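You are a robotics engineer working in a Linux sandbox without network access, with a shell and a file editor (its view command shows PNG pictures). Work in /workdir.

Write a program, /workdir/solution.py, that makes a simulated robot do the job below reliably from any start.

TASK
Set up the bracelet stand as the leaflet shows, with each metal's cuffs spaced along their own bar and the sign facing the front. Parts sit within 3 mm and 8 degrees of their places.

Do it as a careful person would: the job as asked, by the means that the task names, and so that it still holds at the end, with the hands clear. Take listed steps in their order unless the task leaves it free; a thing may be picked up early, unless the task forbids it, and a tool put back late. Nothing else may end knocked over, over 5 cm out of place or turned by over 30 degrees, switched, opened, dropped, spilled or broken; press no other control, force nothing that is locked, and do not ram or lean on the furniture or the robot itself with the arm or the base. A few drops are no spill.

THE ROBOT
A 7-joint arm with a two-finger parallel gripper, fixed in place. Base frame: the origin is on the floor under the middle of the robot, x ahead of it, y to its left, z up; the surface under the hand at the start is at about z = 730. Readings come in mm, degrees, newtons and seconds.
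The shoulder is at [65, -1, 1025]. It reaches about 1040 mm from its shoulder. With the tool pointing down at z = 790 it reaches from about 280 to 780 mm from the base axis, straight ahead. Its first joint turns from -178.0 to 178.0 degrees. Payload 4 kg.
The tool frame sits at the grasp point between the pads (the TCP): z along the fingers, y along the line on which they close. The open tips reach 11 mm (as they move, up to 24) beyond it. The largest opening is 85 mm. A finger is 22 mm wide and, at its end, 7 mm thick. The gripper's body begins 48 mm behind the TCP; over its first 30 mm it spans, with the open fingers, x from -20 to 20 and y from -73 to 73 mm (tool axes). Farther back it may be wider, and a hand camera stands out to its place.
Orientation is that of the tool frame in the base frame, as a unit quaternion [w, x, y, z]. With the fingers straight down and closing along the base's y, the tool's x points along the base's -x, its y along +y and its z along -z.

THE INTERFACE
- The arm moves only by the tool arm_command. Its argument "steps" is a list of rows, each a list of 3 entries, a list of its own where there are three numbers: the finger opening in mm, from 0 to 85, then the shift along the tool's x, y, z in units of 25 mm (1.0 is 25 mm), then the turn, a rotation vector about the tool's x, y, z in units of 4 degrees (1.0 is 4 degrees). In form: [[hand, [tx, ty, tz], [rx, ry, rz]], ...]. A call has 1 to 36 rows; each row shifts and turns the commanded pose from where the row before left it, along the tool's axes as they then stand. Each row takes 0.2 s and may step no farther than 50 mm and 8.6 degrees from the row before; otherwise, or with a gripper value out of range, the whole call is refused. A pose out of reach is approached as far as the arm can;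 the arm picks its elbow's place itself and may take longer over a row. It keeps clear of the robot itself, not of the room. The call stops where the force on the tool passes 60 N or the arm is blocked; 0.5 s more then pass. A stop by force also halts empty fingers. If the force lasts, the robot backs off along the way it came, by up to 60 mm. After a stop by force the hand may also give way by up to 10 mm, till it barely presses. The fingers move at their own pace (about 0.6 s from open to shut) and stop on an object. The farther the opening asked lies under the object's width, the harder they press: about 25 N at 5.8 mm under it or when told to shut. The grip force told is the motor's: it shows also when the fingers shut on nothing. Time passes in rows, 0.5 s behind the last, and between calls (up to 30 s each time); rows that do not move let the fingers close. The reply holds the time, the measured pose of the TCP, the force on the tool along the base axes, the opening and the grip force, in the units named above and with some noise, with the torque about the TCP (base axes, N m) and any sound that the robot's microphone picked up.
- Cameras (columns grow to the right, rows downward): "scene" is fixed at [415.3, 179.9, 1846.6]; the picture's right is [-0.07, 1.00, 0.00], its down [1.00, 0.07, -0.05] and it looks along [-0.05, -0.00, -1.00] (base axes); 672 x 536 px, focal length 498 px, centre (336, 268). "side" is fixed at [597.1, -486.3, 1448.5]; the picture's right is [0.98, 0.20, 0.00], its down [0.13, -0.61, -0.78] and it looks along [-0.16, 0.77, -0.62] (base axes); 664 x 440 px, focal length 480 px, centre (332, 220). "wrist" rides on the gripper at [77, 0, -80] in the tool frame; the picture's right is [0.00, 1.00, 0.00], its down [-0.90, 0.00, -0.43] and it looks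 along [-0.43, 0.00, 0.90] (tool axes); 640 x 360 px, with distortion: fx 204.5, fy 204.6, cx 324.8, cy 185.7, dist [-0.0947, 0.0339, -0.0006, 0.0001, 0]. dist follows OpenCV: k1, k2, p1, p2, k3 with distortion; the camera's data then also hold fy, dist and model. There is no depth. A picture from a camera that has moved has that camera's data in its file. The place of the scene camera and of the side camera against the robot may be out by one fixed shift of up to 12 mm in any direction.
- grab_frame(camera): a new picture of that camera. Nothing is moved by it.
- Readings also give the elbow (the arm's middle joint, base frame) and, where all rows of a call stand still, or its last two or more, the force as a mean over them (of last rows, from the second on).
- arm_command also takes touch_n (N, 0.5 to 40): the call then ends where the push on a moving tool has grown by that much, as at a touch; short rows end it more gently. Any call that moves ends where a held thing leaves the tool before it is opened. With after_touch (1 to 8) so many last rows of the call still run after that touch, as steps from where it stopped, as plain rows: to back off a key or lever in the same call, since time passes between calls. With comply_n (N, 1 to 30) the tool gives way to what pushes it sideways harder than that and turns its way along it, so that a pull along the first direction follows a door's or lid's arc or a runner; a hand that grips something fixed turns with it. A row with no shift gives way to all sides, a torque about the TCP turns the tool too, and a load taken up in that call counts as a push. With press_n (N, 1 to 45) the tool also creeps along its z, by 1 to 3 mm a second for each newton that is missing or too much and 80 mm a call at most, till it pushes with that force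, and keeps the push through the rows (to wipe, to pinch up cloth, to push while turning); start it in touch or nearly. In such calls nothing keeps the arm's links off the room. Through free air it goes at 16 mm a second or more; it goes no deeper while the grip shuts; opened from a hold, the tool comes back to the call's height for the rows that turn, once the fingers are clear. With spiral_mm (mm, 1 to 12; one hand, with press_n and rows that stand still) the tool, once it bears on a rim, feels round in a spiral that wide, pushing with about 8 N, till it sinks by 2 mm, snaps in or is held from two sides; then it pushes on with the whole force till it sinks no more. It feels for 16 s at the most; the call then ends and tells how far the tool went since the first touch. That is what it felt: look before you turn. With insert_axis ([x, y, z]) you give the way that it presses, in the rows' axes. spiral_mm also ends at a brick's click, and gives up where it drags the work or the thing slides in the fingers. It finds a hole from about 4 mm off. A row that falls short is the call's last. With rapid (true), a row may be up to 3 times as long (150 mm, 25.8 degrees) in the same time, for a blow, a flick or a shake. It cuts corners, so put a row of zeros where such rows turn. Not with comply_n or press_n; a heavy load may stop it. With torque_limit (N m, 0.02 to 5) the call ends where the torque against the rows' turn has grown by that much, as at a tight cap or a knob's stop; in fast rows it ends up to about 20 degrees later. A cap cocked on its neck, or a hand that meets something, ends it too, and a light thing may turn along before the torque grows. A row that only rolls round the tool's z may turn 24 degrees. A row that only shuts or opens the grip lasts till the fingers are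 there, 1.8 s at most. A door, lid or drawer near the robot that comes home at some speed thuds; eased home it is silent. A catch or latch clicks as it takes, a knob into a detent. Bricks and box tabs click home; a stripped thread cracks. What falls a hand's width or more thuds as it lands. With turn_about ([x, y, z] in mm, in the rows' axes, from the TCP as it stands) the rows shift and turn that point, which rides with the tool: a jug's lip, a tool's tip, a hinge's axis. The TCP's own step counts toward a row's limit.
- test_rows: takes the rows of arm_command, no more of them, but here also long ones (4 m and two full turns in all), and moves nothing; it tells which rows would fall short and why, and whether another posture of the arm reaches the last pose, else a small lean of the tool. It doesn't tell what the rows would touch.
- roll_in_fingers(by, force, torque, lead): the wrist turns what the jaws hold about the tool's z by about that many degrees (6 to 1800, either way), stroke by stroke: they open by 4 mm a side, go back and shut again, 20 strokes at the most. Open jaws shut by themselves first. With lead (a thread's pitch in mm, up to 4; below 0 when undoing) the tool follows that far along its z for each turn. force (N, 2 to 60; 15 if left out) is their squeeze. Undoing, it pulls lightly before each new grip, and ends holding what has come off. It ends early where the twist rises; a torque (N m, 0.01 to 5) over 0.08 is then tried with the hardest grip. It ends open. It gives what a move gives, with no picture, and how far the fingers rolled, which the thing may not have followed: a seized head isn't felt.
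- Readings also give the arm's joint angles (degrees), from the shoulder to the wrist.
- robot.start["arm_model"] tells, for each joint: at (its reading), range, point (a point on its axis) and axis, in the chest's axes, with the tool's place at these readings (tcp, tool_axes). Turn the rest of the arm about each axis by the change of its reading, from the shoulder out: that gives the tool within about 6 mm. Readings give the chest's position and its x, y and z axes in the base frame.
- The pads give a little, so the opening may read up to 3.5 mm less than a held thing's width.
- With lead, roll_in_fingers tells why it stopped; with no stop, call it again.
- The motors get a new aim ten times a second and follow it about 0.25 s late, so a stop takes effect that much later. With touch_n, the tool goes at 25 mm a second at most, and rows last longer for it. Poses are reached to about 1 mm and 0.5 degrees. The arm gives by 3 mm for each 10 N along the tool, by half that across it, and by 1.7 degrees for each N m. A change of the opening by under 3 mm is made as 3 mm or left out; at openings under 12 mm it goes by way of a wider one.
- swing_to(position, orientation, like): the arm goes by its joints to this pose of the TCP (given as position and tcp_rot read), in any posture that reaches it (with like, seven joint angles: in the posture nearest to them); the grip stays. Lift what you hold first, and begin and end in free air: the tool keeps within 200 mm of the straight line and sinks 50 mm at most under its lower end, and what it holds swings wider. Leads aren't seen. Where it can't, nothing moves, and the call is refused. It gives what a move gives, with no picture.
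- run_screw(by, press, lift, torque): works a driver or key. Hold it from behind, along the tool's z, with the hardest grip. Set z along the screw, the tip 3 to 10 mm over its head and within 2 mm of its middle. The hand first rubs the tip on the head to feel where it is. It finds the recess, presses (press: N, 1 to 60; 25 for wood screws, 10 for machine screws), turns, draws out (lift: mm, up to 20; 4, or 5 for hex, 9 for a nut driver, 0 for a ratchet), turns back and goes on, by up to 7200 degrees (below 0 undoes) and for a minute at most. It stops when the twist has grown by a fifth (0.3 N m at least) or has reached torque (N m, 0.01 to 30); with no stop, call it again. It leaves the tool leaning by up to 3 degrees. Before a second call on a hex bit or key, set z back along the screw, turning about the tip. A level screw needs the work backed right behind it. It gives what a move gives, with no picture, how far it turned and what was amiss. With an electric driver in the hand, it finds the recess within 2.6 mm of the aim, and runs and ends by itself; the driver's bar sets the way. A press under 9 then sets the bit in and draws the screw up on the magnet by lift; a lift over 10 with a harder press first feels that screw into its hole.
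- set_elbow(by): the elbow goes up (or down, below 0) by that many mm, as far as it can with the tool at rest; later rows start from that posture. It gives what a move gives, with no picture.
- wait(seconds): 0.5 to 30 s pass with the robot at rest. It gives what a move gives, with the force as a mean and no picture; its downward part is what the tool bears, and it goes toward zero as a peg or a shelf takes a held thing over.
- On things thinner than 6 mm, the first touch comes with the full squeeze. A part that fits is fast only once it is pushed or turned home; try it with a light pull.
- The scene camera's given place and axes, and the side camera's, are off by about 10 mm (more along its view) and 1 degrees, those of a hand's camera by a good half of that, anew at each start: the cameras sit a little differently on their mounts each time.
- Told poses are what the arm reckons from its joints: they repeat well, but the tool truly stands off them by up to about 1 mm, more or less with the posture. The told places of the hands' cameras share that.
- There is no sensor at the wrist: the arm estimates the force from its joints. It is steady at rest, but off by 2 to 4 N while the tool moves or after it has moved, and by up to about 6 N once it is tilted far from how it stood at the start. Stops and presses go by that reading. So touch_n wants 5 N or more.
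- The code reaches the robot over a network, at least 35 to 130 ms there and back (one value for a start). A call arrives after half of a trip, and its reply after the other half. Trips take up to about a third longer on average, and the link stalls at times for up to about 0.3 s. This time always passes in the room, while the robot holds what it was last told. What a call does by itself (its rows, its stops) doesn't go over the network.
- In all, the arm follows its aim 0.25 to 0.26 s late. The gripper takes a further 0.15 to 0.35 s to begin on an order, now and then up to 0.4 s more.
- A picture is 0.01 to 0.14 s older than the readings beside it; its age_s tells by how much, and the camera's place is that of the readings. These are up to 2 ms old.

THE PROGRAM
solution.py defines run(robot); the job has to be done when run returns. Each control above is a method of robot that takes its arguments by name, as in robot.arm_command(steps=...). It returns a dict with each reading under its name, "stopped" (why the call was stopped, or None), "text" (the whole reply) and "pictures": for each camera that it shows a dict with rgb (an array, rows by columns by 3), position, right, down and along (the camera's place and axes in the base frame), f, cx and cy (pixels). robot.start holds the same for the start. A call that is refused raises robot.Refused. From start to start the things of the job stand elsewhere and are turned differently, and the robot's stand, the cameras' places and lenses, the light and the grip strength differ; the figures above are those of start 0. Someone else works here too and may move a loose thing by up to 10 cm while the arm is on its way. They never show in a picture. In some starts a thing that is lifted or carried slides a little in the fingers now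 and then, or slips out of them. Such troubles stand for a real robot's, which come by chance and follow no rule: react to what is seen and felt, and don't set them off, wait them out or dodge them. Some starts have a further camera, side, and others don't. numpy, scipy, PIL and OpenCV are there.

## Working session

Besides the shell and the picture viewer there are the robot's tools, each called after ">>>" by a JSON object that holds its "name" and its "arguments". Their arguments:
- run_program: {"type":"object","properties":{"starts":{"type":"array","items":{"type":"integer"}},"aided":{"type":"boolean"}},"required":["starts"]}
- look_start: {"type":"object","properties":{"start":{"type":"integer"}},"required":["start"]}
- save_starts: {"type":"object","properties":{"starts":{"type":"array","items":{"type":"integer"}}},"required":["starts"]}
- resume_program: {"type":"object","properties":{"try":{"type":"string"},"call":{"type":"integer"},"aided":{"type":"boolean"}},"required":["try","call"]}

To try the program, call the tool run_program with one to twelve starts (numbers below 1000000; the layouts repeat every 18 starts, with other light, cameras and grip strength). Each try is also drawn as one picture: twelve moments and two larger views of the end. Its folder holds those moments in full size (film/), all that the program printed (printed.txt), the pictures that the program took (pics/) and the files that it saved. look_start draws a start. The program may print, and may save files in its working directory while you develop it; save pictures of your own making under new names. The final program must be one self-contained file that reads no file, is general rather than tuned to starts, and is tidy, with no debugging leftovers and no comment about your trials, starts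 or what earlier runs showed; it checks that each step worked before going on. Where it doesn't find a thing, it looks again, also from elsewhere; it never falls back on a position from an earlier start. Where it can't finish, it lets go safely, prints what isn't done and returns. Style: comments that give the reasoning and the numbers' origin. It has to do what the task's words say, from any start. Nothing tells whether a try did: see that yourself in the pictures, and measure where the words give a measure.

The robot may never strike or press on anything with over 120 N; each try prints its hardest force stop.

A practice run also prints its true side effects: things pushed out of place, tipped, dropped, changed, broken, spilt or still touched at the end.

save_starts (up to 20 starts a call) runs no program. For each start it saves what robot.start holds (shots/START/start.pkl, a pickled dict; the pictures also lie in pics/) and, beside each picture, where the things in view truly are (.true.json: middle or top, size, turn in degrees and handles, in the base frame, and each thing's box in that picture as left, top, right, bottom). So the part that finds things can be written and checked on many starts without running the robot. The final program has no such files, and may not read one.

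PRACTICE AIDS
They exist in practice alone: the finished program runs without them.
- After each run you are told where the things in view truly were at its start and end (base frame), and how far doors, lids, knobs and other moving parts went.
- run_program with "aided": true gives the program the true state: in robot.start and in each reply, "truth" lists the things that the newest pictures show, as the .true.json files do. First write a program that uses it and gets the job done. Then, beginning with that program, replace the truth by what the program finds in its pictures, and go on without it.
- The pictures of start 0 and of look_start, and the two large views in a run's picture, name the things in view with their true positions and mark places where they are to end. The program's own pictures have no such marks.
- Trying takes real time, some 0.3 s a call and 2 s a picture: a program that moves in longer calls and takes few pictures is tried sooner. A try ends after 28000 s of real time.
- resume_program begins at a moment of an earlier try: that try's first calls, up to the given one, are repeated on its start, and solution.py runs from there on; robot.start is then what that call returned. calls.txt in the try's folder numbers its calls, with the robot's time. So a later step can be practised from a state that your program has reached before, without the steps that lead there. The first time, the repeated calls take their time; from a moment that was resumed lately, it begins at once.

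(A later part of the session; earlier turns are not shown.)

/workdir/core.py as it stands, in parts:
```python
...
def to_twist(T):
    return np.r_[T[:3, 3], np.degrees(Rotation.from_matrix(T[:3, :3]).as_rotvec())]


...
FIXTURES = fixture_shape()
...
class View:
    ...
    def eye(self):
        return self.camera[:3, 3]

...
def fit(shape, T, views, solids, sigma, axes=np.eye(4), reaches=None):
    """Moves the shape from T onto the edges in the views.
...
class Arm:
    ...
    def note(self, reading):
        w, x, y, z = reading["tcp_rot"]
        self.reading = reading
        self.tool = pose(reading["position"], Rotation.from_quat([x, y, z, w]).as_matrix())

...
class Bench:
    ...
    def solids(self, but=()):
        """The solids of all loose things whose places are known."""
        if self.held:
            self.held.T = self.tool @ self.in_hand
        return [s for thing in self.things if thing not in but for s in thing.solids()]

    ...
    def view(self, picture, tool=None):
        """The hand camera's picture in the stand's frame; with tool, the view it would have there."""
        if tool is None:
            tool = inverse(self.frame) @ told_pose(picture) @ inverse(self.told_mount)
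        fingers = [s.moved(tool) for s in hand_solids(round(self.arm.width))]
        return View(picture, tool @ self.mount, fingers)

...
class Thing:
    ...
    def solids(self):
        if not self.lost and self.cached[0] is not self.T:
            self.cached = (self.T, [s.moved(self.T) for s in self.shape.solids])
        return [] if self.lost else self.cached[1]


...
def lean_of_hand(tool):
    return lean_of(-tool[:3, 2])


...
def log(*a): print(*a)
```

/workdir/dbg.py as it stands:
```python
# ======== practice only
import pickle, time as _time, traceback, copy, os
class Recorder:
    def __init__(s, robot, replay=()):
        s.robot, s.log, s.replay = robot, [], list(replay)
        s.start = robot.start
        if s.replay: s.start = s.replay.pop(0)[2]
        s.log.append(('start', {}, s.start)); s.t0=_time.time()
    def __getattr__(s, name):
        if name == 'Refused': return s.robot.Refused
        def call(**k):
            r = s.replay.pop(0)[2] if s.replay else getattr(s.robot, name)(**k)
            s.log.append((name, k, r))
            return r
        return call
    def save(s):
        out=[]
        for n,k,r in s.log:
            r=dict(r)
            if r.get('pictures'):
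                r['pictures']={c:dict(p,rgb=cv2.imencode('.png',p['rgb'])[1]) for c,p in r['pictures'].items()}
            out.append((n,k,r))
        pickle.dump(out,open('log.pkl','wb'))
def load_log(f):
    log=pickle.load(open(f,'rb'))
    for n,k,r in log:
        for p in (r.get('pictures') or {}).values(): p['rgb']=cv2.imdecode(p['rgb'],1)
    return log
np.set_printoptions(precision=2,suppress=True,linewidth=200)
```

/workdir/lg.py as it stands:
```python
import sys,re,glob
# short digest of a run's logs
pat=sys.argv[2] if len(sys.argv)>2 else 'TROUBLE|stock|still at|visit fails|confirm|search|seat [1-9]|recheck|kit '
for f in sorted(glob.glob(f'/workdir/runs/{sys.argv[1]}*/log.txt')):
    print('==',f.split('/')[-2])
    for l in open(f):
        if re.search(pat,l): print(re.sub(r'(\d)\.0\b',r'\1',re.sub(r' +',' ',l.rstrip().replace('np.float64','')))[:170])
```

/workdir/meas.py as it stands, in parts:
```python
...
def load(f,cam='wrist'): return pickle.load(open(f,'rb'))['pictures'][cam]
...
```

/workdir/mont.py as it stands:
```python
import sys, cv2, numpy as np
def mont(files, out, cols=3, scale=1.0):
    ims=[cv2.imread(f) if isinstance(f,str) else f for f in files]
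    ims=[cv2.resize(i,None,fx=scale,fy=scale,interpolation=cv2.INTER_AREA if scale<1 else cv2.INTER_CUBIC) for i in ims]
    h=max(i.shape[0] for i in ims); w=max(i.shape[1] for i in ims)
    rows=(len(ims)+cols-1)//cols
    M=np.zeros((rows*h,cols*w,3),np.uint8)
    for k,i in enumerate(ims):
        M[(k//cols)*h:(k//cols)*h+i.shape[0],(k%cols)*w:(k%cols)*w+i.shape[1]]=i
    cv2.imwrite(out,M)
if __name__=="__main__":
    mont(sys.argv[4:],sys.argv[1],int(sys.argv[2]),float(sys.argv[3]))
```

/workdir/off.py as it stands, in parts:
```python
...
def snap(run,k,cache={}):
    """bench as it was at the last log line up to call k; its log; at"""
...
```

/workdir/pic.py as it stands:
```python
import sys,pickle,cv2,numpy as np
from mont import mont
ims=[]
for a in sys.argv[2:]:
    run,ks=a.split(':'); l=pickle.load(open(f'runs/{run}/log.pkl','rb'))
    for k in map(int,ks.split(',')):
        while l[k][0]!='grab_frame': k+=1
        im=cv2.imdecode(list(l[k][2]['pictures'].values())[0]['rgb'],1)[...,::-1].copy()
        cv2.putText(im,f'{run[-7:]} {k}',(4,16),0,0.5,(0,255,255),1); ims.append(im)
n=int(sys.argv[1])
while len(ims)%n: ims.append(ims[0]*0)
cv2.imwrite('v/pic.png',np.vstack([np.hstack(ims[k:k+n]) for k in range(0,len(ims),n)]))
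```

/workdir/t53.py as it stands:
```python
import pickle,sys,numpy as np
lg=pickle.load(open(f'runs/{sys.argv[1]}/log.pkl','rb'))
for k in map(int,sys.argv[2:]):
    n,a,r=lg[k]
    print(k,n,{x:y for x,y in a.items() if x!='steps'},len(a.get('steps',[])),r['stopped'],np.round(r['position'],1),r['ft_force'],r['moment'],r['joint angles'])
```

>>> {"name": "run_program", "arguments": {"starts": [101,102,103,104,105,106]}}

```text
start 101: the program ran to its end; ended at 1251 s after 626 calls; force stops 0; side effects: none; picture: runs/026_start101/film.png
truly, at the start (base frame, mm): stepped side middle [441.0, 184.0, 811.0], turned -90.0 degrees; stepped side middle [441.0, 136.0, 811.0], turned -90.0 degrees; velvet bar middle [431.0, 84.0, 751.0], turned 0.0 degrees; velvet bar middle [431.0, 29.0, 751.0], turned 0.0 degrees; velvet bar middle [431.0, -26.0, 751.0], turned 0.0 degrees; copper cuff middle [401.0, -528.0, 776.0], turned -90.0 degrees; copper cuff middle [301.0, -480.0, 776.0], turned -90.0 degrees; copper cuff middle [501.0, -576.0, 776.0], turned -90.0 degrees; brass cuff middle [301.0, -576.0, 776.0], turned -90.0 degrees; brass cuff middle [401.0, -480.0, 776.0], turned -90.0 degrees; brass cuff middle [501.0, -528.0, 776.0], turned -90.0 degrees; aluminium cuff middle [501.0, -480.0, 776.0], turned -90.0 degrees; aluminium cuff middle [401.0, -576.0, 776.0], turned -90.0 degrees; aluminium cuff middle [301.0, -528.0, 776.0], turned -90.0 degrees; shop sign middle [269.0, 44.0, 760.0], turned -90.0 degrees; ring post middle [589.0, 3.0, 767.0], turned 102.0 degrees
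truly, at the end (base frame, mm): stepped side middle [371.0, -93.0, 816.0], turned -90.0 degrees; stepped side middle [371.0, -293.0, 816.0], turned -90.0 degrees; velvet bar middle [433.0, -192.0, 878.0], turned -90.0 degrees; velvet bar middle [371.0, -193.0, 848.0], turned -90.0 degrees; velvet bar middle [309.0, -194.0, 818.0], turned -90.0 degrees; copper cuff middle [309.0, -193.0, 805.0], turned -90.0 degrees; copper cuff middle [310.0, -139.0, 805.0], turned -89.0 degrees; copper cuff middle [309.0, -248.0, 805.0], turned -89.0 degrees; brass cuff middle [370.0, -138.0, 835.0], turned -89.0 degrees; brass cuff middle [373.0, -193.0, 835.0], turned -89.0 degrees; brass cuff middle [371.0, -249.0, 835.0], turned -89.0 degrees; aluminium cuff middle [433.0, -248.0, 865.0], turned 90.0 degrees; aluminium cuff middle [432.0, -193.0, 865.0], turned 91.0 degrees; aluminium cuff middle [432.0, -139.0, 865.0], turned -89.0 degrees; shop sign middle [267.0, -193.0, 765.0], turned -90.0 degrees; ring post middle [331.0, -353.0, 782.0], turned 0.0 degrees
Trouble: the sign slipped out of the fingers.
Trouble: the sign slipped out of the fingers.
Trouble: the sign slipped out of the fingers.
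The stand is set up.

start 102: the program ran to its end; ended at 968 s after 531 calls; force stops 0; side effects: none; picture: runs/026_start102/film.png
truly, at the start (base frame, mm): stepped side middle [441.0, 284.0, 811.0], turned -90.0 degrees; stepped side middle [441.0, 236.0, 811.0], turned -90.0 degrees; velvet bar middle [431.0, 184.0, 751.0], turned 0.0 degrees; velvet bar middle [431.0, 129.0, 751.0], turned 0.0 degrees; velvet bar middle [431.0, 74.0, 751.0], turned 0.0 degrees; copper cuff middle [401.0, -428.0, 776.0], turned -90.0 degrees; copper cuff middle [301.0, -380.0, 776.0], turned -90.0 degrees; copper cuff middle [501.0, -476.0, 776.0], turned -90.0 degrees; brass cuff middle [301.0, -476.0, 776.0], turned -90.0 degrees; brass cuff middle [401.0, -380.0, 776.0], turned -90.0 degrees; brass cuff middle [501.0, -428.0, 776.0], turned -90.0 degrees; aluminium cuff middle [501.0, -380.0, 776.0], turned -90.0 degrees; aluminium cuff middle [401.0, -476.0, 776.0], turned -90.0 degrees; aluminium cuff middle [301.0, -428.0, 776.0], turned -90.0 degrees; shop sign middle [269.0, 144.0, 760.0], turned -90.0 degrees; ring post middle [546.0, -40.0, 776.0], turned -157.0 degrees
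truly, at the end (base frame, mm): stepped side middle [371.0, 7.0, 816.0], turned -90.0 degrees; stepped side middle [370.0, -193.0, 816.0], turned -90.0 degrees; velvet bar middle [433.0, -94.0, 878.0], turned -90.0 degrees; velvet bar middle [370.0, -93.0, 848.0], turned -90.0 degrees; velvet bar middle [309.0, -93.0, 818.0], turned -90.0 degrees; copper cuff middle [308.0, -93.0, 805.0], turned -90.0 degrees; copper cuff middle [309.0, -39.0, 805.0], turned -90.0 degrees; copper cuff middle [308.0, -148.0, 805.0], turned -90.0 degrees; brass cuff middle [370.0, -39.0, 835.0], turned -89.0 degrees; brass cuff middle [370.0, -93.0, 835.0], turned -90.0 degrees; brass cuff middle [371.0, -148.0, 835.0], turned -90.0 degrees; aluminium cuff middle [433.0, -149.0, 865.0], turned 90.0 degrees; aluminium cuff middle [433.0, -95.0, 865.0], turned -90.0 degrees; aluminium cuff middle [433.0, -38.0, 865.0], turned -90.0 degrees; shop sign middle [267.0, -93.0, 765.0], turned -90.0 degrees; ring post middle [331.0, -253.0, 782.0], turned 90.0 degrees
The stand is set up.

start 103: the program ran to its end; ended at 706 s after 396 calls; force stops 0; side effects: none; picture: runs/026_start103/film.png
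truly, at the start (base frame, mm): stepped side middle [491.0, 384.0, 811.0], turned -90.0 degrees; stepped side middle [491.0, 336.0, 811.0], turned -90.0 degrees; velvet bar middle [481.0, 284.0, 751.0], turned 0.0 degrees; velvet bar middle [481.0, 229.0, 751.0], turned 0.0 degrees; velvet bar middle [481.0, 174.0, 751.0], turned 0.0 degrees; copper cuff middle [451.0, -328.0, 776.0], turned -90.0 degrees; copper cuff middle [351.0, -280.0, 776.0], turned -90.0 degrees; copper cuff middle [551.0, -376.0, 776.0], turned -90.0 degrees; brass cuff middle [351.0, -376.0, 776.0], turned -90.0 degrees; brass cuff middle [451.0, -280.0, 776.0], turned -90.0 degrees; brass cuff middle [551.0, -328.0, 776.0], turned -90.0 degrees; aluminium cuff middle [551.0, -280.0, 776.0], turned -90.0 degrees; aluminium cuff middle [451.0, -376.0, 776.0], turned -90.0 degrees; aluminium cuff middle [351.0, -328.0, 776.0], turned -90.0 degrees; shop sign middle [319.0, 244.0, 760.0], turned -90.0 degrees; ring post middle [585.0, -73.0, 776.0], turned 81.0 degrees
truly, at the end (base frame, mm): stepped side middle [421.0, 107.0, 816.0], turned -90.0 degrees; stepped side middle [421.0, -93.0, 816.0], turned -90.0 degrees; velvet bar middle [483.0, 7.0, 878.0], turned -90.0 degrees; velvet bar middle [421.0, 6.0, 848.0], turned -90.0 degrees; velvet bar middle [359.0, 6.0, 818.0], turned -90.0 degrees; copper cuff middle [358.0, 7.0, 805.0], turned -90.0 degrees; copper cuff middle [358.0, 62.0, 805.0], turned -90.0 degrees; copper cuff middle [359.0, -48.0, 805.0], turned -90.0 degrees; brass cuff middle [421.0, 62.0, 835.0], turned -90.0 degrees; brass cuff middle [421.0, 8.0, 835.0], turned -90.0 degrees; brass cuff middle [421.0, -47.0, 835.0], turned -89.0 degrees; aluminium cuff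 middle [483.0, -48.0, 865.0], turned -90.0 degrees; aluminium cuff middle [482.0, 7.0, 865.0], turned -90.0 degrees; aluminium cuff middle [482.0, 63.0, 865.0], turned -90.0 degrees; shop sign middle [317.0, 7.0, 765.0], turned -90.0 degrees; ring post middle [381.0, -153.0, 782.0], turned -90.0 degrees
The stand is set up.

start 104: the program ran to its end; ended at 901 s after 494 calls; force stops 0; side effects: none; picture: runs/026_start104/film.png
truly, at the start (base frame, mm): stepped side middle [111.0, 654.0, 811.0], turned -45.0 degrees; stepped side middle [145.0, 620.0, 811.0], turned -45.0 degrees; velvet bar middle [175.0, 576.0, 751.0], turned 45.0 degrees; velvet bar middle [214.0, 537.0, 751.0], turned 45.0 degrees; velvet bar middle [252.0, 499.0, 751.0], turned 45.0 degrees; copper cuff middle [586.0, 122.0, 776.0], turned -45.0 degrees; copper cuff middle [482.0, 86.0, 776.0], turned -45.0 degrees; copper cuff middle [691.0, 159.0, 776.0], turned -45.0 degrees; brass cuff middle [549.0, 18.0, 776.0], turned -45.0 degrees; brass cuff middle [552.0, 156.0, 776.0], turned -45.0 degrees; brass cuff middle [657.0, 193.0, 776.0], turned -45.0 degrees; aluminium cuff middle [623.0, 227.0, 776.0], turned -45.0 degrees; aluminium cuff middle [620.0, 88.0, 776.0], turned -45.0 degrees; aluminium cuff middle [515.0, 52.0, 776.0], turned -45.0 degrees; shop sign middle [88.0, 433.0, 760.0], turned -45.0 degrees; ring post middle [641.0, 345.0, 767.0], turned 140.0 degrees
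truly, at the end (base frame, mm): stepped side middle [258.0, 409.0, 816.0], turned -45.0 degrees; stepped side middle [399.0, 267.0, 816.0], turned -45.0 degrees; velvet bar middle [372.0, 382.0, 878.0], turned 135.0 degrees; velvet bar middle [329.0, 338.0, 848.0], turned 135.0 degrees; velvet bar middle [284.0, 295.0, 818.0], turned 135.0 degrees; copper cuff middle [284.0, 294.0, 805.0], turned -45.0 degrees; copper cuff middle [246.0, 333.0, 805.0], turned -44.0 degrees; copper cuff middle [323.0, 256.0, 805.0], turned -45.0 degrees; brass cuff middle [289.0, 377.0, 835.0], turned -44.0 degrees; brass cuff middle [330.0, 339.0, 835.0], turned -45.0 degrees; brass cuff middle [367.0, 299.0, 835.0], turned -45.0 degrees; aluminium cuff middle [410.0, 342.0, 865.0], turned -45.0 degrees; aluminium cuff middle [373.0, 382.0, 865.0], turned -44.0 degrees; aluminium cuff middle [334.0, 420.0, 865.0], turned -45.0 degrees; shop sign middle [255.0, 264.0, 771.0], turned -45.0 degrees; ring post middle [413.0, 196.0, 782.0], turned 135.0 degrees
The stand is set up.

start 105: the program ran to its end; ended at 1408 s after 695 calls; force stops 0; side effects: none; picture: runs/026_start105/film.png
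truly, at the start (base frame, mm): stepped side middle [441.0, 284.0, 811.0], turned -90.0 degrees; stepped side middle [441.0, 236.0, 811.0], turned -90.0 degrees; velvet bar middle [431.0, 184.0, 751.0], turned 0.0 degrees; velvet bar middle [431.0, 129.0, 751.0], turned 0.0 degrees; velvet bar middle [431.0, 74.0, 751.0], turned 0.0 degrees; copper cuff middle [401.0, -428.0, 776.0], turned -90.0 degrees; copper cuff middle [301.0, -380.0, 776.0], turned -90.0 degrees; copper cuff middle [501.0, -476.0, 776.0], turned -90.0 degrees; brass cuff middle [301.0, -476.0, 776.0], turned -90.0 degrees; brass cuff middle [401.0, -380.0, 776.0], turned -90.0 degrees; brass cuff middle [501.0, -428.0, 776.0], turned -90.0 degrees; aluminium cuff middle [501.0, -380.0, 776.0], turned -90.0 degrees; aluminium cuff middle [401.0, -476.0, 776.0], turned -90.0 degrees; aluminium cuff middle [301.0, -428.0, 776.0], turned -90.0 degrees; shop sign middle [269.0, 144.0, 760.0], turned -90.0 degrees; ring post middle [572.0, -155.0, 767.0], turned -123.0 degrees
truly, at the end (base frame, mm): stepped side middle [362.0, 12.0, 816.0], turned -92.0 degrees; stepped side middle [356.0, -188.0, 816.0], turned -92.0 degrees; velvet bar middle [421.0, -90.0, 878.0], turned -92.0 degrees; velvet bar middle [359.0, -87.0, 848.0], turned -92.0 degrees; velvet bar middle [297.0, -87.0, 818.0], turned -92.0 degrees; copper cuff middle [297.0, -85.0, 805.0], turned -91.0 degrees; copper cuff middle [297.0, -32.0, 805.0], turned -91.0 degrees; copper cuff middle [295.0, -141.0, 805.0], turned -91.0 degrees; brass cuff middle [358.0, -33.0, 835.0], turned -91.0 degrees; brass cuff middle [359.0, -88.0, 835.0], turned -92.0 degrees; brass cuff middle [356.0, -143.0, 835.0], turned -92.0 degrees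; aluminium cuff middle [419.0, -144.0, 865.0], turned 88.0 degrees; aluminium cuff middle [422.0, -89.0, 865.0], turned -90.0 degrees; aluminium cuff middle [423.0, -36.0, 865.0], turned -92.0 degrees; shop sign middle [255.0, -85.0, 765.0], turned -92.0 degrees; ring post middle [315.0, -246.0, 782.0], turned 88.0 degrees
Trouble: the bar slipped out of the fingers.
Trouble: the copper cuff slipped out of the fingers.
Trouble: the copper cuff is not where it was.
Trouble: the sign slipped out of the fingers.
The stand is set up.

start 106: the program ran to its end; ended at 841 s after 457 calls; force stops 0; side effects: none; picture: runs/026_start106/film.png
truly, at the start (base frame, mm): stepped side middle [491.0, 284.0, 811.0], turned -90.0 degrees; stepped side middle [491.0, 236.0, 811.0], turned -90.0 degrees; velvet bar middle [481.0, 184.0, 751.0], turned 0.0 degrees; velvet bar middle [481.0, 129.0, 751.0], turned 0.0 degrees; velvet bar middle [481.0, 74.0, 751.0], turned 0.0 degrees; copper cuff middle [451.0, -428.0, 776.0], turned -90.0 degrees; copper cuff middle [351.0, -380.0, 776.0], turned -90.0 degrees; copper cuff middle [551.0, -476.0, 776.0], turned -90.0 degrees; brass cuff middle [351.0, -476.0, 776.0], turned -90.0 degrees; brass cuff middle [451.0, -380.0, 776.0], turned -90.0 degrees; brass cuff middle [551.0, -428.0, 776.0], turned -90.0 degrees; aluminium cuff middle [551.0, -380.0, 776.0], turned -90.0 degrees; aluminium cuff middle [451.0, -476.0, 776.0], turned -90.0 degrees; aluminium cuff middle [351.0, -428.0, 776.0], turned -90.0 degrees; shop sign middle [319.0, 144.0, 760.0], turned -90.0 degrees; ring post middle [270.0, -212.0, 767.0], turned -133.0 degrees
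truly, at the end (base frame, mm): stepped side middle [422.0, 7.0, 816.0], turned -90.0 degrees; stepped side middle [422.0, -193.0, 816.0], turned -90.0 degrees; velvet bar middle [484.0, -93.0, 878.0], turned -90.0 degrees; velvet bar middle [422.0, -92.0, 848.0], turned -90.0 degrees; velvet bar middle [360.0, -93.0, 818.0], turned -90.0 degrees; copper cuff middle [359.0, -94.0, 805.0], turned -90.0 degrees; copper cuff middle [360.0, -39.0, 805.0], turned -90.0 degrees; copper cuff middle [360.0, -149.0, 805.0], turned -90.0 degrees; brass cuff middle [423.0, -39.0, 835.0], turned -90.0 degrees; brass cuff middle [423.0, -93.0, 835.0], turned -89.0 degrees; brass cuff middle [422.0, -148.0, 835.0], turned -89.0 degrees; aluminium cuff middle [484.0, -148.0, 865.0], turned -89.0 degrees; aluminium cuff middle [483.0, -93.0, 865.0], turned -90.0 degrees; aluminium cuff middle [483.0, -37.0, 865.0], turned -89.0 degrees; shop sign middle [317.0, -93.0, 765.0], turned -90.0 degrees; ring post middle [381.0, -253.0, 782.0], turned 89.0 degrees
Trouble: the fingers, at 13 mm, do not hold the brass cuff as they should.
The stand is set up.
```

```bash
cd /workdir && cat > sl.sh <<'E'
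#!/bin/bash
# sl.sh RUN FROM TO : log lines of these calls
awk -F'[][]' -v a=$2 -v b=$3 '$2>=a && $2<=b' runs/$1/log.txt | sed 's/  */ /g; s/np.float64//g' | cut -c1-${4:-170}
E
chmod +x sl.sh; ./sl.sh 026_start104 455 500; ls -la runs/026_start104 | head -12; python3 lg.py 026 'TROUBLE|touch|seat [1-9]|nudge|stock|recheck'
```

```text
[457] in hand [ 0.02 0.26 2.18 -0.08 -0.03 0. ] 0.64 69 21.6
[457] slid [ 0.04 0.05 2.66 -0.01 0.04 0. ]
[459] seat 0 False [ 0.45 0.73 -0.65] [0.7, 4.2, 2.3] [35.0, 33.3, 8.6, 113.9, -8.8, 33.3, -50.5]
[462] inspect silver ring [-0.03 -0.09 0.25 0.02 0. -0. ] 0.78 55 843.3
[469] lettering 0.61 [0.00800000037997961, 0.053700000047683716]
[469] lettering 0.61 [0.011099999770522118, 0.00570000009611249]
[469] plan sign 4.5 6 1 [ 0. -103.7 -12. 0. 0. 0. ]
[472] sign at [-237.31 -102.43 -17.82 -0.22 0.04 -0.09] moved [ 0.03 -0.58 -0.02 -0.17 -0.02 -0.24] 1.0
[474] down False [ 0.41 0.19 -0.64 0.12 0.24 0.23] [0.1, 1.6, 0.1] [96.4, 35.8, 18.7, 111.7, -18.7, 35.6, -111.0]
[476] in hand [ 0. 0.38 -2.5 -0.1 1.15 0.04] 0.94 62 6.0
[478] in hand [ 0.01 0.22 -4.52 0.28 2.16 0.04] 0.92 88 6.0
[478] slid [ 0.05 -0.18 -2.02 0.38 1.01 -0. ]
[482] in hand [ 0.1 0.56 1.22 -0.34 -0.93 0.1 ] 0.78 81 6.0
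[482] slid [ 0.01 0.18 3.73 -0.24 -2.08 0.07]
[484] seat 0 False [0.22 1.11 1.6 ] [0.0, 1.4, 4.5] [64.6, 26.2, 19.9, 127.7, -16.2, 28.4, -77.6]
[487] inspect sign [ 0. -0.18 -0.02 0.14 -0.1 -0.51] 1.0 70 888.1
total 54544
drwxr-xr-x  4 agent agent     4096 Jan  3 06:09 .
drwxr-xr-x 94 agent agent     4096 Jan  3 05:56 ..
-rw-r--r--  1 agent agent    11542 Jan  1  1970 calls.txt
drwxr-xr-x  2 agent agent     4096 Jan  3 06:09 film
-rw-r--r--  1 agent agent  1456678 Jan  1  1970 film.png
-rw-r--r--  1 agent agent 54130302 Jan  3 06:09 log.pkl
-rw-r--r--  1 agent agent    15260 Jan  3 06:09 log.txt
drwxr-xr-x  2 agent agent    12288 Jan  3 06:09 pics
-rw-r--r--  1 agent agent       21 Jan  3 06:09 printed.txt
-rw-r--r--  1 agent agent    82621 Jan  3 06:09 snaps.pkl
-rw-r--r--  1 agent agent   115006 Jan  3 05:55 solution.py
== 026_start101
[229] plan nudge brass cuff 4.2 13 [ 0. 0. 75.8 0. 0. 0. ]
[261] plan nudge brass cuff 4.4 13 [55. 0. 75.8 0. 0. 0. ]
[418] TROUBLE the sign slipped out of the fingers [-185.67 -75.5 164.87] 748
[431] stock 0.83 [-0.09 -0.23 -0.17 0.06 -0.04 -0. ]
[479] TROUBLE the sign slipped out of the fingers [-327.22 114.11 95.25] 913.7
[489] stock 0.86 [-0.16 -0.13 -0.78 -0.02 0.05 0.01]
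[511] TROUBLE the sign slipped out of the fingers [-331.94 129.46 104.65] 1000.5
[522] stock 0.84 [-0.18 -0.16 0.28 -0.02 -0.07 -0.07]
[563] seat 1 False [ 0.26 -0.58 0.32] [-2.5, 2.6, -3.5] [6.7, 60.5, 3.3, 94.7, -6.2, 84.3, 0.6]
== 026_start102
[355] plan nudge brass cuff 4.3 13 [55. 0. 75.8 0. 0. 0. ]
[383] touch [-54.8 -88.83 61.44] [0.1, 0.3, 2.8]
[404] touch [ 0.04 -87.24 62.41] [0.4, 0.9, 0.6]
== 026_start103
[129] touch [ 24.39 63.73 142.05] [-1.9, 1.6, 0.2]
== 026_start104
[308] touch [ 0.15 -25.22 94.8 ] [-0.1, 0.1, 2.2]
[312] plan nudge brass cuff 5 13 [ 0. 0. 75.8 0. 0. 0. ]
== 026_start105
[94] TROUBLE the bar slipped out of the fingers [-167.13 109.78 161.2 ] 199.6
[104] stock 0.81 [-0.72 -0.09 0.03 0.03 0.03 -0.08]
[149] touch [ 24.91 0.95 115.09] [-0.2, -1.3, 1.4]
[155] touch [ 25.71 -1.4 112.34] [-0.6, -1.2, 0.8]
[156] seat 1 True [-0.16 0.17 5.56] [0.5, 0, 1.4] [-6.4, 16.8, 23.1, 127.7, -20.3, 34, -45.2]
[203] plan nudge aluminium cuff 4.2 13 [-55. 62. 105.8 0. 0. 0. ]
[231] touch [ -0.56 35.2 122.27] [-2.1, 1.3, 1.6]
[235] plan nudge aluminium cuff 4.4 13 [ 0. 62. 105.8 0. 0. 0. ]
[317] touch [ 54.77 -26.8 91.21] [-0.9, -1.1, 0.2]
[330] TROUBLE the copper cuff slipped out of the fingers [287.54 -95.64 161.84] 584.2
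[340] stock 0.89 [ -3.78 -10.97 -0.56 -0. -0.17 -1.54]
[347] recheck brass cuff [ 0.42 1.58 75.69] 0.38 199
[381] TROUBLE the copper cuff is not where it was [-232.03 125.73 86.67] 729.3
[395] stock 0.82 [-2.19 -1. 0.66 0.01 0.17 -0.11]
[405] recheck brass cuff [ 0.42 1.58 75.69] 0.33 78
[416] recheck brass cuff [ 0.42 1.58 75.69] 0.39 187
[425] stock 0.86 [ 1.41 0.59 -0.05 0.04 -0.08 0.13]
[434] plan nudge brass cuff 4.8 13 [ 0. 0. 75.8 0. 0. 0. ]
[547] touch [ 55.92 -89.14 60.68] [-0.7, -1.3, -0.3]
[632] TROUBLE the sign slipped out of the fingers [-210.47 -101.28 69.17] 1268.8
[646] stock 0.88 [-0.65 -0.97 -0.36 -0.06 0.09 -0.09]
== 026_start106
[27] stock 0.93 [ 0.08 -0.33 -0.08 -0.03 -0.05 -0.07]
[224] plan nudge brass cuff 4.1 13 [-55. 0. 75.8 0. 0. 0. ]
[232] TROUBLE the fingers, at 13 mm, do not hold the brass cuff as they should [-55.28 -27.03 154.48] 436
[241] stock 0.81 [ 0.11 0.23 -0.03 0.01 0. 0.08]
[248] plan nudge brass cuff 2.2 13 [-55. 0. 75.8 0. 0. 0. ]
[312] touch [-55.09 -86.92 62.22] [0.1, -0.9, -1.1]
```

View /workdir/runs/026_start104/film.png

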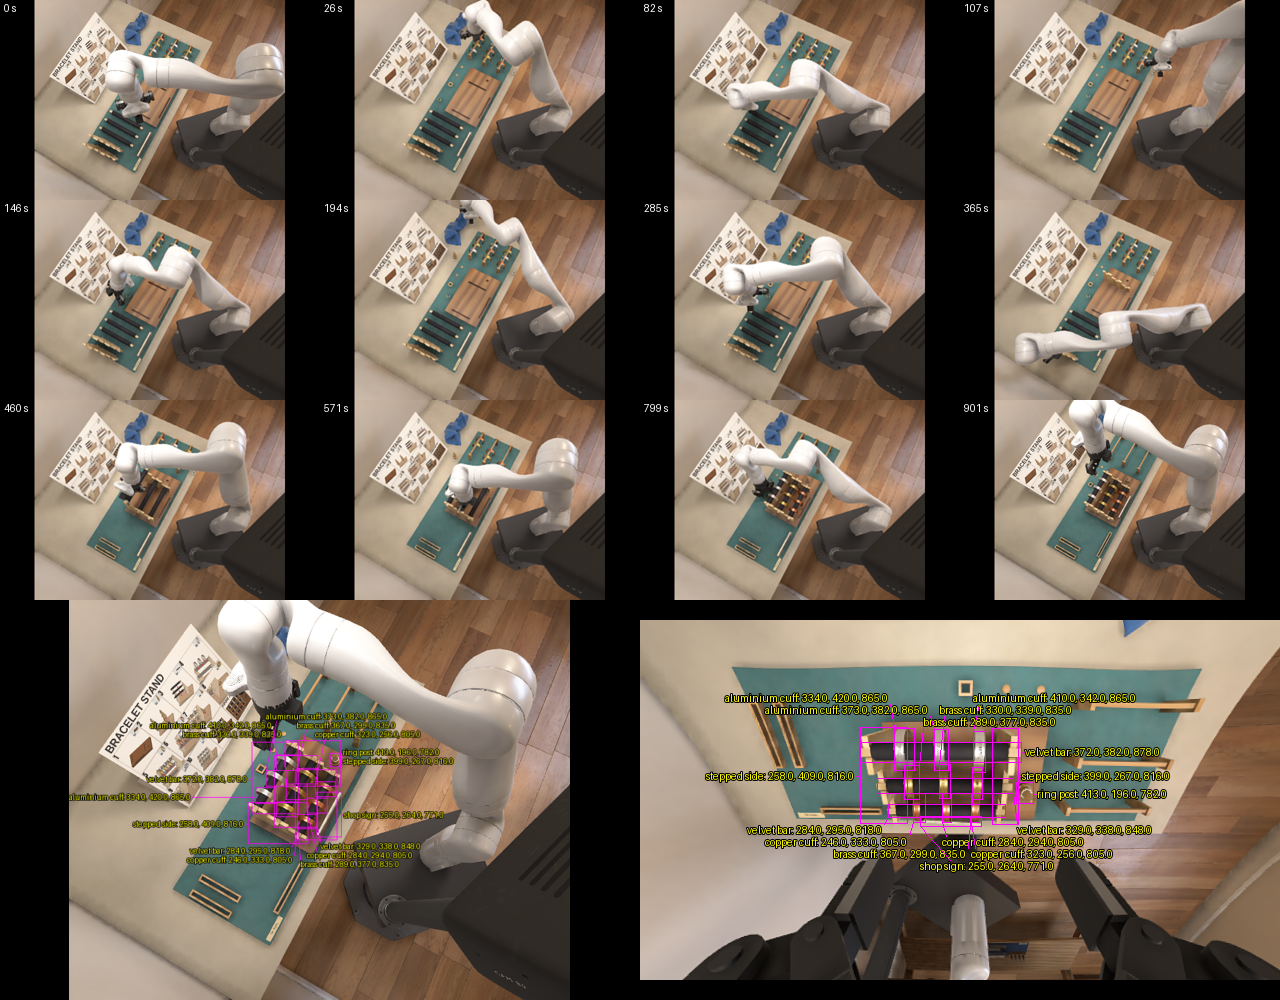

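```bash
cd /workdir && ./sl.sh 026_start105 296 340 150; python3 t53.py 026_start105 315 316 317 318 319 320 2>&1 | cut -c1-260; echo; ./sl.sh 026_start101 431 575 140
```

```text
[296] in hand [-0.17 0.28 3.02 0.12 2.53 0.07] 0.82 44 12.7
[296] slid [-0.17 0.06 2.42 -0.07 1.2 0.22]
[298] seat 0 False [0.26 0.29 1.19] [-1.7, -0.6, 4.8] [-36.1, 17.8, -19.8, 132.7, 10.5, 26.7, 7.9]
[301] inspect brass cuff [ 0.42 1.58 -0.11 0.14 -0.22 0.04] 0.69 48 540.1
[301] plan brass cuff 4.4 13 1 [55. 0. 75.8 0. 0. 0. ]
[305] brass cuff at [335.48 130.22 17.66 0.12 -0.76 0.14] moved [ 0.49 0.15 -0.06 0.01 -0.99 0.21] 0.98
[307] down False [ 0.6 0.2 0.38 0.02 0.18 -0.29] [-0.7, -2.8, 0.7] [-55.2, 51.9, -13.5, 76.9, 9.6, 48.0, 41.3]
[309] in hand [-0.07 0.06 1.36 0.15 2.27 -0.21] 0.86 44 12.7
[311] in hand [-0.06 0.07 1.45 0.15 2.49 -0.18] 0.91 44 12.7
[315] in hand [-0.05 0.08 1.31 0.16 2.29 -0.18] 0.89 44 12.7
[317] touch [ 54.77 -26.8 91.21] [-0.9, -1.1, 0.2]
[318] seat 0 False [-0.13 0.58 1.55] [-0.2, -0.1, 2.6] [-45.9, 19.8, -19.3, 130.0, 8.7, 26.5, 20.4]
[321] inspect brass cuff [ 0.19 -1.71 0.12 -0.21 0.19 0.25] 0.98 48 571.2
[321] plan copper cuff 4.5 13 1 [-55. -62. 45.8 0. 0. 0. ]
[323] copper cuff at [286.79 -69.94 16.95 0.06 0.9 -0.29] moved [-0.03 -0.1 0.03 0. 1.48 -0.24] 1.0
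[325] down False [-0.13 -0.01 0.56 -0.1 -0.14 -0.04] [-0.9, -1.1, 0.0] [-69.0, 39.1, -11.8, 106.4, 11.9, 36.4, 49.8]
[327] in hand [ 0.03 0.1 0.35 0.17 1.78 -0.17] 0.84 49 12.7
[329] in hand [-0.09 -0.01 1.14 -0.05 -7.04 0.07] 0.48 44 12.7
[329] in hand [-0.07 0.33 13.17 -0.05 -1.98 0.3 ] 0.59 41 12.7
[329] in hand [-0.42 0.56 16.28 -0.08 -2.92 0.38] 0.95 44 12.7
[329] slid [-0.42 0.45 15.93 -0.25 -4.69 0.55]
[330] TROUBLE the copper cuff slipped out of the fingers [287.54 -95.64 161.84] 584.2
[340] stock 0.89 [ -3.78 -10.97 -0.56 -0. -0.17 -1.54]
[340] still at copper cuff [(283.0, -68.0, 16.0, 0.51), (304.0, -73.0, 38.0, 0.16)]
Traceback (most recent call last):
  File "/workdir/t53.py", line 5, in <module>
    print(k,n,{x:y for x,y in a.items() if x!='steps'},len(a.get('steps',[])),r['stopped'],np.round(r['position'],1),r['ft_force'],r['moment'],r['joint angles'])
                                                                                                    ~^^^^^^^^^^^^
KeyError: 'position'

[431] stock 0.83 [-0.09 -0.23 -0.17 0.06 -0.04 -0. ]
[431] still at sign [(-220.0, -92.0, 23.0, 0.19), (-232.0, -84.0, 9.0, 0.19)]
[431] search sign (0, 90, 80, 10) [(-211.0, -62.0, -14.0, 0.71), (-157.0, -65.0, -15.0, 0.36), (-196.0, -106.0, -15.0, 0.33), (24.0, -95.0, 
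[435] straighten [7.6, 5.0, -45.0, 132.3, 26.7, 55.4, 49.8]
[443] confirm sign [-210.26 -40.17 -15. 89.97 -2.63 -2.63] 0.86 0.63 3 0.0
[449] lettering 0.25 None
[449] lettering 0.97 [0.049400001764297485, 0.004699999932199717]
[449] plan sign -0.1 42 1 [-350. 229. -24. -90. -0. -0.]
[451] sign at [-211.9 -82.91 -14.79 -89.03 2.72 -2.42] moved [ 0.92 -0.08 0.04 -0.26 -0.01 0.18] 1.0
[453] down False [ 0.44 0.41 -0.41 0.29 -0.21 -0.01] [0.0, 0.8, -0.6] [31.3, 34.3, 9.0, 138.6, 37.2, 18.7, 26.5]
[455] in hand [ 0.27 0.65 -0.43 -0.32 -0.42 -0.08] 0.97 143 42.0
[457] in hand [ 0.31 0.64 -0.27 -0.31 -0.5 -0.06] 0.89 144 42.0
[459] in hand [ 0.18 0.62 0.06 -0.31 -0.41 -0. ] 0.83 144 42.0
[461] seat 0 False [-0.09 -0.08 -0.24] [1.1, 1.2, -0.8] [22.9, 59.6, -3.4, 66.7, 21.6, 63.2, 53.9]
[464] inspect sign [-0.48 0.58 0.01 -0.63 0.27 0.27] 1.0 144 879.8
[468] lettering 0.79 [0.006000000052154064, 0.04820000007748604]
[468] lettering 0.25 None
[468] plan sign 4.3 42 1 [-258. -102. 52. 127.28 -0. 127.28]
[471] sign at [-351.41 229.38 -24.46 -89.13 -0.09 -0.21] moved [ 0.21 0.1 0.65 -0.07 0.01 -0.16] 1.0
[473] down False [-0.18 0.36 -0.63 -0.24 0.12 -0. ] [-0.2, 0.1, -0.3] [-8.4, 58.0, -11.1, 82.5, -35.2, 46.0, 118.6]
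[475] in hand [-0.28 0.62 0.33 -0.15 -0.24 -0.17] 1.0 92 42.0
[477] in hand [-0.59 0.56 0.89 -0.16 -0.07 -0.13] 0.86 94 42.0
[479] TROUBLE the sign slipped out of the fingers [-327.22 114.11 95.25] 913.7
[489] stock 0.86 [-0.16 -0.13 -0.78 -0.02 0.05 0.01]
[489] still at sign [(-327.0, 225.0, -9.0, 0.03), (-352.0, 235.0, -9.0, 0.01)]
[489] search sign (0, 90, 80, 10) [(-337.0, 131.0, -3.0, 0.67), (-315.0, 123.0, -3.0, 0.42), (-360.0, 140.0, -4.0, 0.38), (-286.0, 111.0, -3
[497] confirm sign [-329.24 151.12 -3.76 88.17 -16.66 -16.82] 0.83 0.66 3 1.7
[501] lettering 0.25 None
[501] lettering 0.81 [0.04600000008940697, 0.007499999832361937]
[501] plan sign 4.2 42 1 [-258. -102. 52. 127.28 -0. 127.28]
[504] sign at [-344.69 111.93 -3.46 -87.72 16.31 -17. ] moved [ 0.07 -0.79 -0.08 0.22 0.06 -0.27] 1.0
[506] down False [-0.15 0.05 -0.12 0.19 0.23 -0.39] [-0.6, 1.1, -0.4] [-22.8, 47.0, -27.5, 120.4, -69.3, 13.4, 142.2]
[508] in hand [-0.32 0.61 0.33 -0.33 -0.31 0.08] 1.0 92 42.0
[510] in hand [-0.63 0.58 0.89 -0.34 -0.17 0.13] 0.98 94 42.0
[511] TROUBLE the sign slipped out of the fingers [-331.94 129.46 104.65] 1000.5
[522] stock 0.84 [-0.18 -0.16 0.28 -0.02 -0.07 -0.07]
[522] still at sign [(-335.0, 132.0, -3.0, 0.68), (-313.0, 123.0, -3.0, 0.41)]
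[529] search sign (0, 90, 80, 10) [(-335.0, 132.0, -3.0, 0.68), (-284.0, 111.0, -3.0, 0.3), (-386.0, 153.0, -4.0, 0.26), (-149.0, 21.0, -3.0
[536] confirm sign [-342.95 112.78 -2.76 22.81 116.06 114.43] 0.83 0.65 3 2.2
[541] lettering 0.79 [0.0035000001080334187, 0.04650000110268593]
[541] lettering 0.25 None
[541] plan sign 0.9 42 1 [-216. -102. 52. -127.28 0. 127.28]
[546] sign at [-343.03 112.4 -3.69 -87.48 17.03 -17.19] moved [ 0.2 -0.2 -0.02 0.14 -0.08 0.01] 1.0
[548] down False [ 0.49 -0.19 0.54 -0.15 0.09 -0.03] [1.5, 1.5, -1.4] [41.1, 57.3, 21.2, 80.7, 5.7, 69.2, -140.8]
[550] in hand [-0.27 0.48 0.43 -0.41 -0.55 0.28] 0.94 69 42.0
[552] in hand [-0.44 0.5 0.68 -0.39 -0.42 0.24] 0.9 69 42.0
[556] in hand [-0.11 0.52 -0.02 -0.43 -0.57 0.25] 0.86 69 42.0
[558] seat 0 False [ 0.33 -1.11 3.94] [-0.5, 0.9, 7.4] [7.1, 57.6, 3.6, 97.3, -6.3, 81.7, 0.7]
[561] in hand [-1.2 0.54 -0.81 -0.38 2.92 0.13] 0.91 68 42.0
[561] slid [-0.96 0.07 -1.26 0.02 3.46 -0.16]
[563] seat 1 False [ 0.26 -0.58 0.32] [-2.5, 2.6, -3.5] [6.7, 60.5, 3.3, 94.7, -6.2, 84.3, 0.6]
[566] inspect sign [-0.03 -0.36 -0.27 0.49 0.74 0.89] 0.59 120 1139.3
[570] inspect sign [-0.58 0.59 -0.91 -0.4 -0.11 0. ] 0.79 266 1144.5
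```

```bash
cd /workdir && cat > t59.py <<'E'
from off import *
run=sys.argv[1]
for k in range(int(sys.argv[2]),int(sys.argv[3])+1):
    b,lg,at=snap(run,int(sys.argv[2])); n,a,r=lg[k]
    if n=='grab_frame':
        pic=r['pictures']['wrist']; b.frame=b.surveyed_frame
        for n2,a2,r2 in lg[:k+1][::-1]:
            if 'gripper_width' in r2: b.arm.note(r2); break
        T,sh,seen=fit(FIXTURES,np.eye(4),[b.view(pic)],b.solids(),(20,20,.5,.1,.1,3),np.eye(4),(14,12,9,6,4,2.5,1.5))
        print(k,'pic',to_twist(T)[[0,1,5]],round(sh,2),seen)
    else:
        b.arm.note(r); T=b.tool
        print(k,n,len(a.get('steps',[])),T[:3,3].round(0),'lean',round(lean_of_hand(T)),r['ft_force'],r['gripper_width'],np.round(r['joint angles']),(r['stopped'] or '')[:40],[l for l in r['text'].split('\n') if 'sound' in l])
E
OMP_NUM_THREADS=1 python3 t59.py 026_start105 322 340
```

```text
322 arm_command 8 [286. -96.  94.] lean 1 [0.4, -0.9, 0.4] 24.8 [-70.  32. -14. 105.  10.  44.  51.]  []
323 pic [1.91 0.38 0.07] 0.92 307
324 arm_command 6 [287. -95.  41.] lean 1 [-0.5, -1.0, 1.8] 24.8 [-70.  38. -13. 106.  11.  37.  51.]  []
325 arm_command 2 [288. -96.  32.] lean 1 [-0.9, -1.1, 0.0] 24.8 [-69.  39. -12. 106.  12.  36.  50.]  []
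326 arm_command 1 [288. -96.  32.] lean 1 [-0.9, -0.6, 0.7] 12.7 [-69.  39. -12. 106.  12.  36.  49.]  []
327 pic [ 1.98  0.68 -0.  ] 0.71 184
328 arm_command 6 [288. -95.  95.] lean 1 [-0.5, 0.0, 0.6] 12.7 [-70.  32. -14. 103.  10.  46.  52.]  []
329 pic [1.79 0.18 0.1 ] 0.92 307
330 arm_command 5 [288. -96. 161.] lean 1 [-0.6, -1.6, 0.2] 0.0 [-71.  26. -15.  98.   7.  57.  54.] stopped in row 5: the held thing left th []
331 arm_command 16 [377. -72. 199.] lean 20 [0.6, 0.0, 0.7] 85.2 [-65.  48.   7.  52. -12.  98. -19.]  []
332 pic [ -4.3  -10.52  -1.62] 0.93 665
333 arm_command 15 [287.  19. 200.] lean 19 [-0.4, 0.3, 2.0] 84.8 [-46.  42.  -9.  66.  18.  89.  35.]  []
334 pic [ -4.06 -11.74  -1.52] 0.82 365
335 arm_command 15 [196. -71. 199.] lean 20 [1.0, -1.2, 0.2] 84.8 [-62.   9. -27. 120.  30.  44. 104.]  []
336 set_elbow 0 [196. -71. 199.] lean 20 [0.9, -1.3, -0.1] 85.2 [-62.   9. -27. 120.  30.  44. 104.]  []
337 pic [ -3.6  -10.5   -1.53] 0.92 452
338 arm_command 36 [ 268. -155.  191.] lean 16 [-0.9, -0.4, -0.7] 85.2 [-69.  16.  13. 110. -24.  55. -57.]  []
339 arm_command 5 [ 284. -162.  198.] lean 21 [-0.7, -0.5, -1.0] 85.2 [-70.  18.  18. 109. -31.  58. -76.]  []
340 pic [ -3.24 -11.12  -1.44] 0.87 703
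```

```bash
cd /workdir && python3 pic.py 2 026_start105:327,329,332,334 && python3 - <<'E'
import pickle
lg=pickle.load(open('/workdir/runs/026_start105/log.pkl','rb'))
for k in (328,330,331): print(lg[k][2]['text'][:700],'\n')
E
```

```text
clock: 582.6
position: [275.8, -381.2, 851.4]
tcp_rot: [-0.006, 1.0, -0.003, 0.0]
ft_force: [-0.5, 0.0, 0.6]
moment: [0.03, -0.07, -0.01]
gripper_width: 12.7
gripper_force: 30.3
joint angles: [-70.2, 32.5, -13.6, 103.3, 9.6, 46.0, 51.6]
elbow: [131.0, -212.9, 1381.0]
joints allow a turn about the tool's z of: [290.0, -170.0]
chest position: [-0.0, -0.1, 1024.8]
chest axes: [[1.0, 0.0, 0.0], [0.0, 1.0, 0.0], [0.0, 0.0, 1.0]] 

clock: 584.2
position: [275.1, -381.4, 918.0]
tcp_rot: [-0.006, 1.0, -0.003, 0.001]
ft_force: [-0.6, -1.6, 0.2]
moment: [0.29, -0.2, -0.08]
gripper_width: 0.0
gripper_force: 24.8
joint angles: [-71.4, 26.5, -14.8, 98.4, 7.3, 56.6, 53.7]
elbow: [114.0, -178.0, 1402.1]
joints allow a turn about the tool's z of: [300.0, -180.0]
chest position: [-0.0, -0.1, 1024.8]
chest axes: [[1.0, 0.0, 0.0], [0.0, 1.0, 0.0], [0.0, 0.0, 1.0]]
stopped in row 5: the held thing left the tool; the commanded pose is now the measured one 

clock: 588.0
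position: [298.8, -469.9, 955.7]
tcp_rot: [0.123, -0.696, 0.697, 0.123]
ft_force: [0.6, 0.0, 0.7]
moment: [-0.18, -0.01, 0.06]
gripper_width: 85.2
gripper_force: 0.1
joint angles: [-64.7, 48.3, 7.4, 52.4, -12.2, 98.5, -19.4]
elbow: [189.9, -286.9, 1304.0]
joints allow a turn about the tool's z of: [170.0, -220.0]
chest position: [-0.0, -0.1, 1024.8]
chest axes: [[1.0, 0.0, 0.0], [0.0, 1.0, 0.0], [0.0, 0.0, 1.0]] 
```

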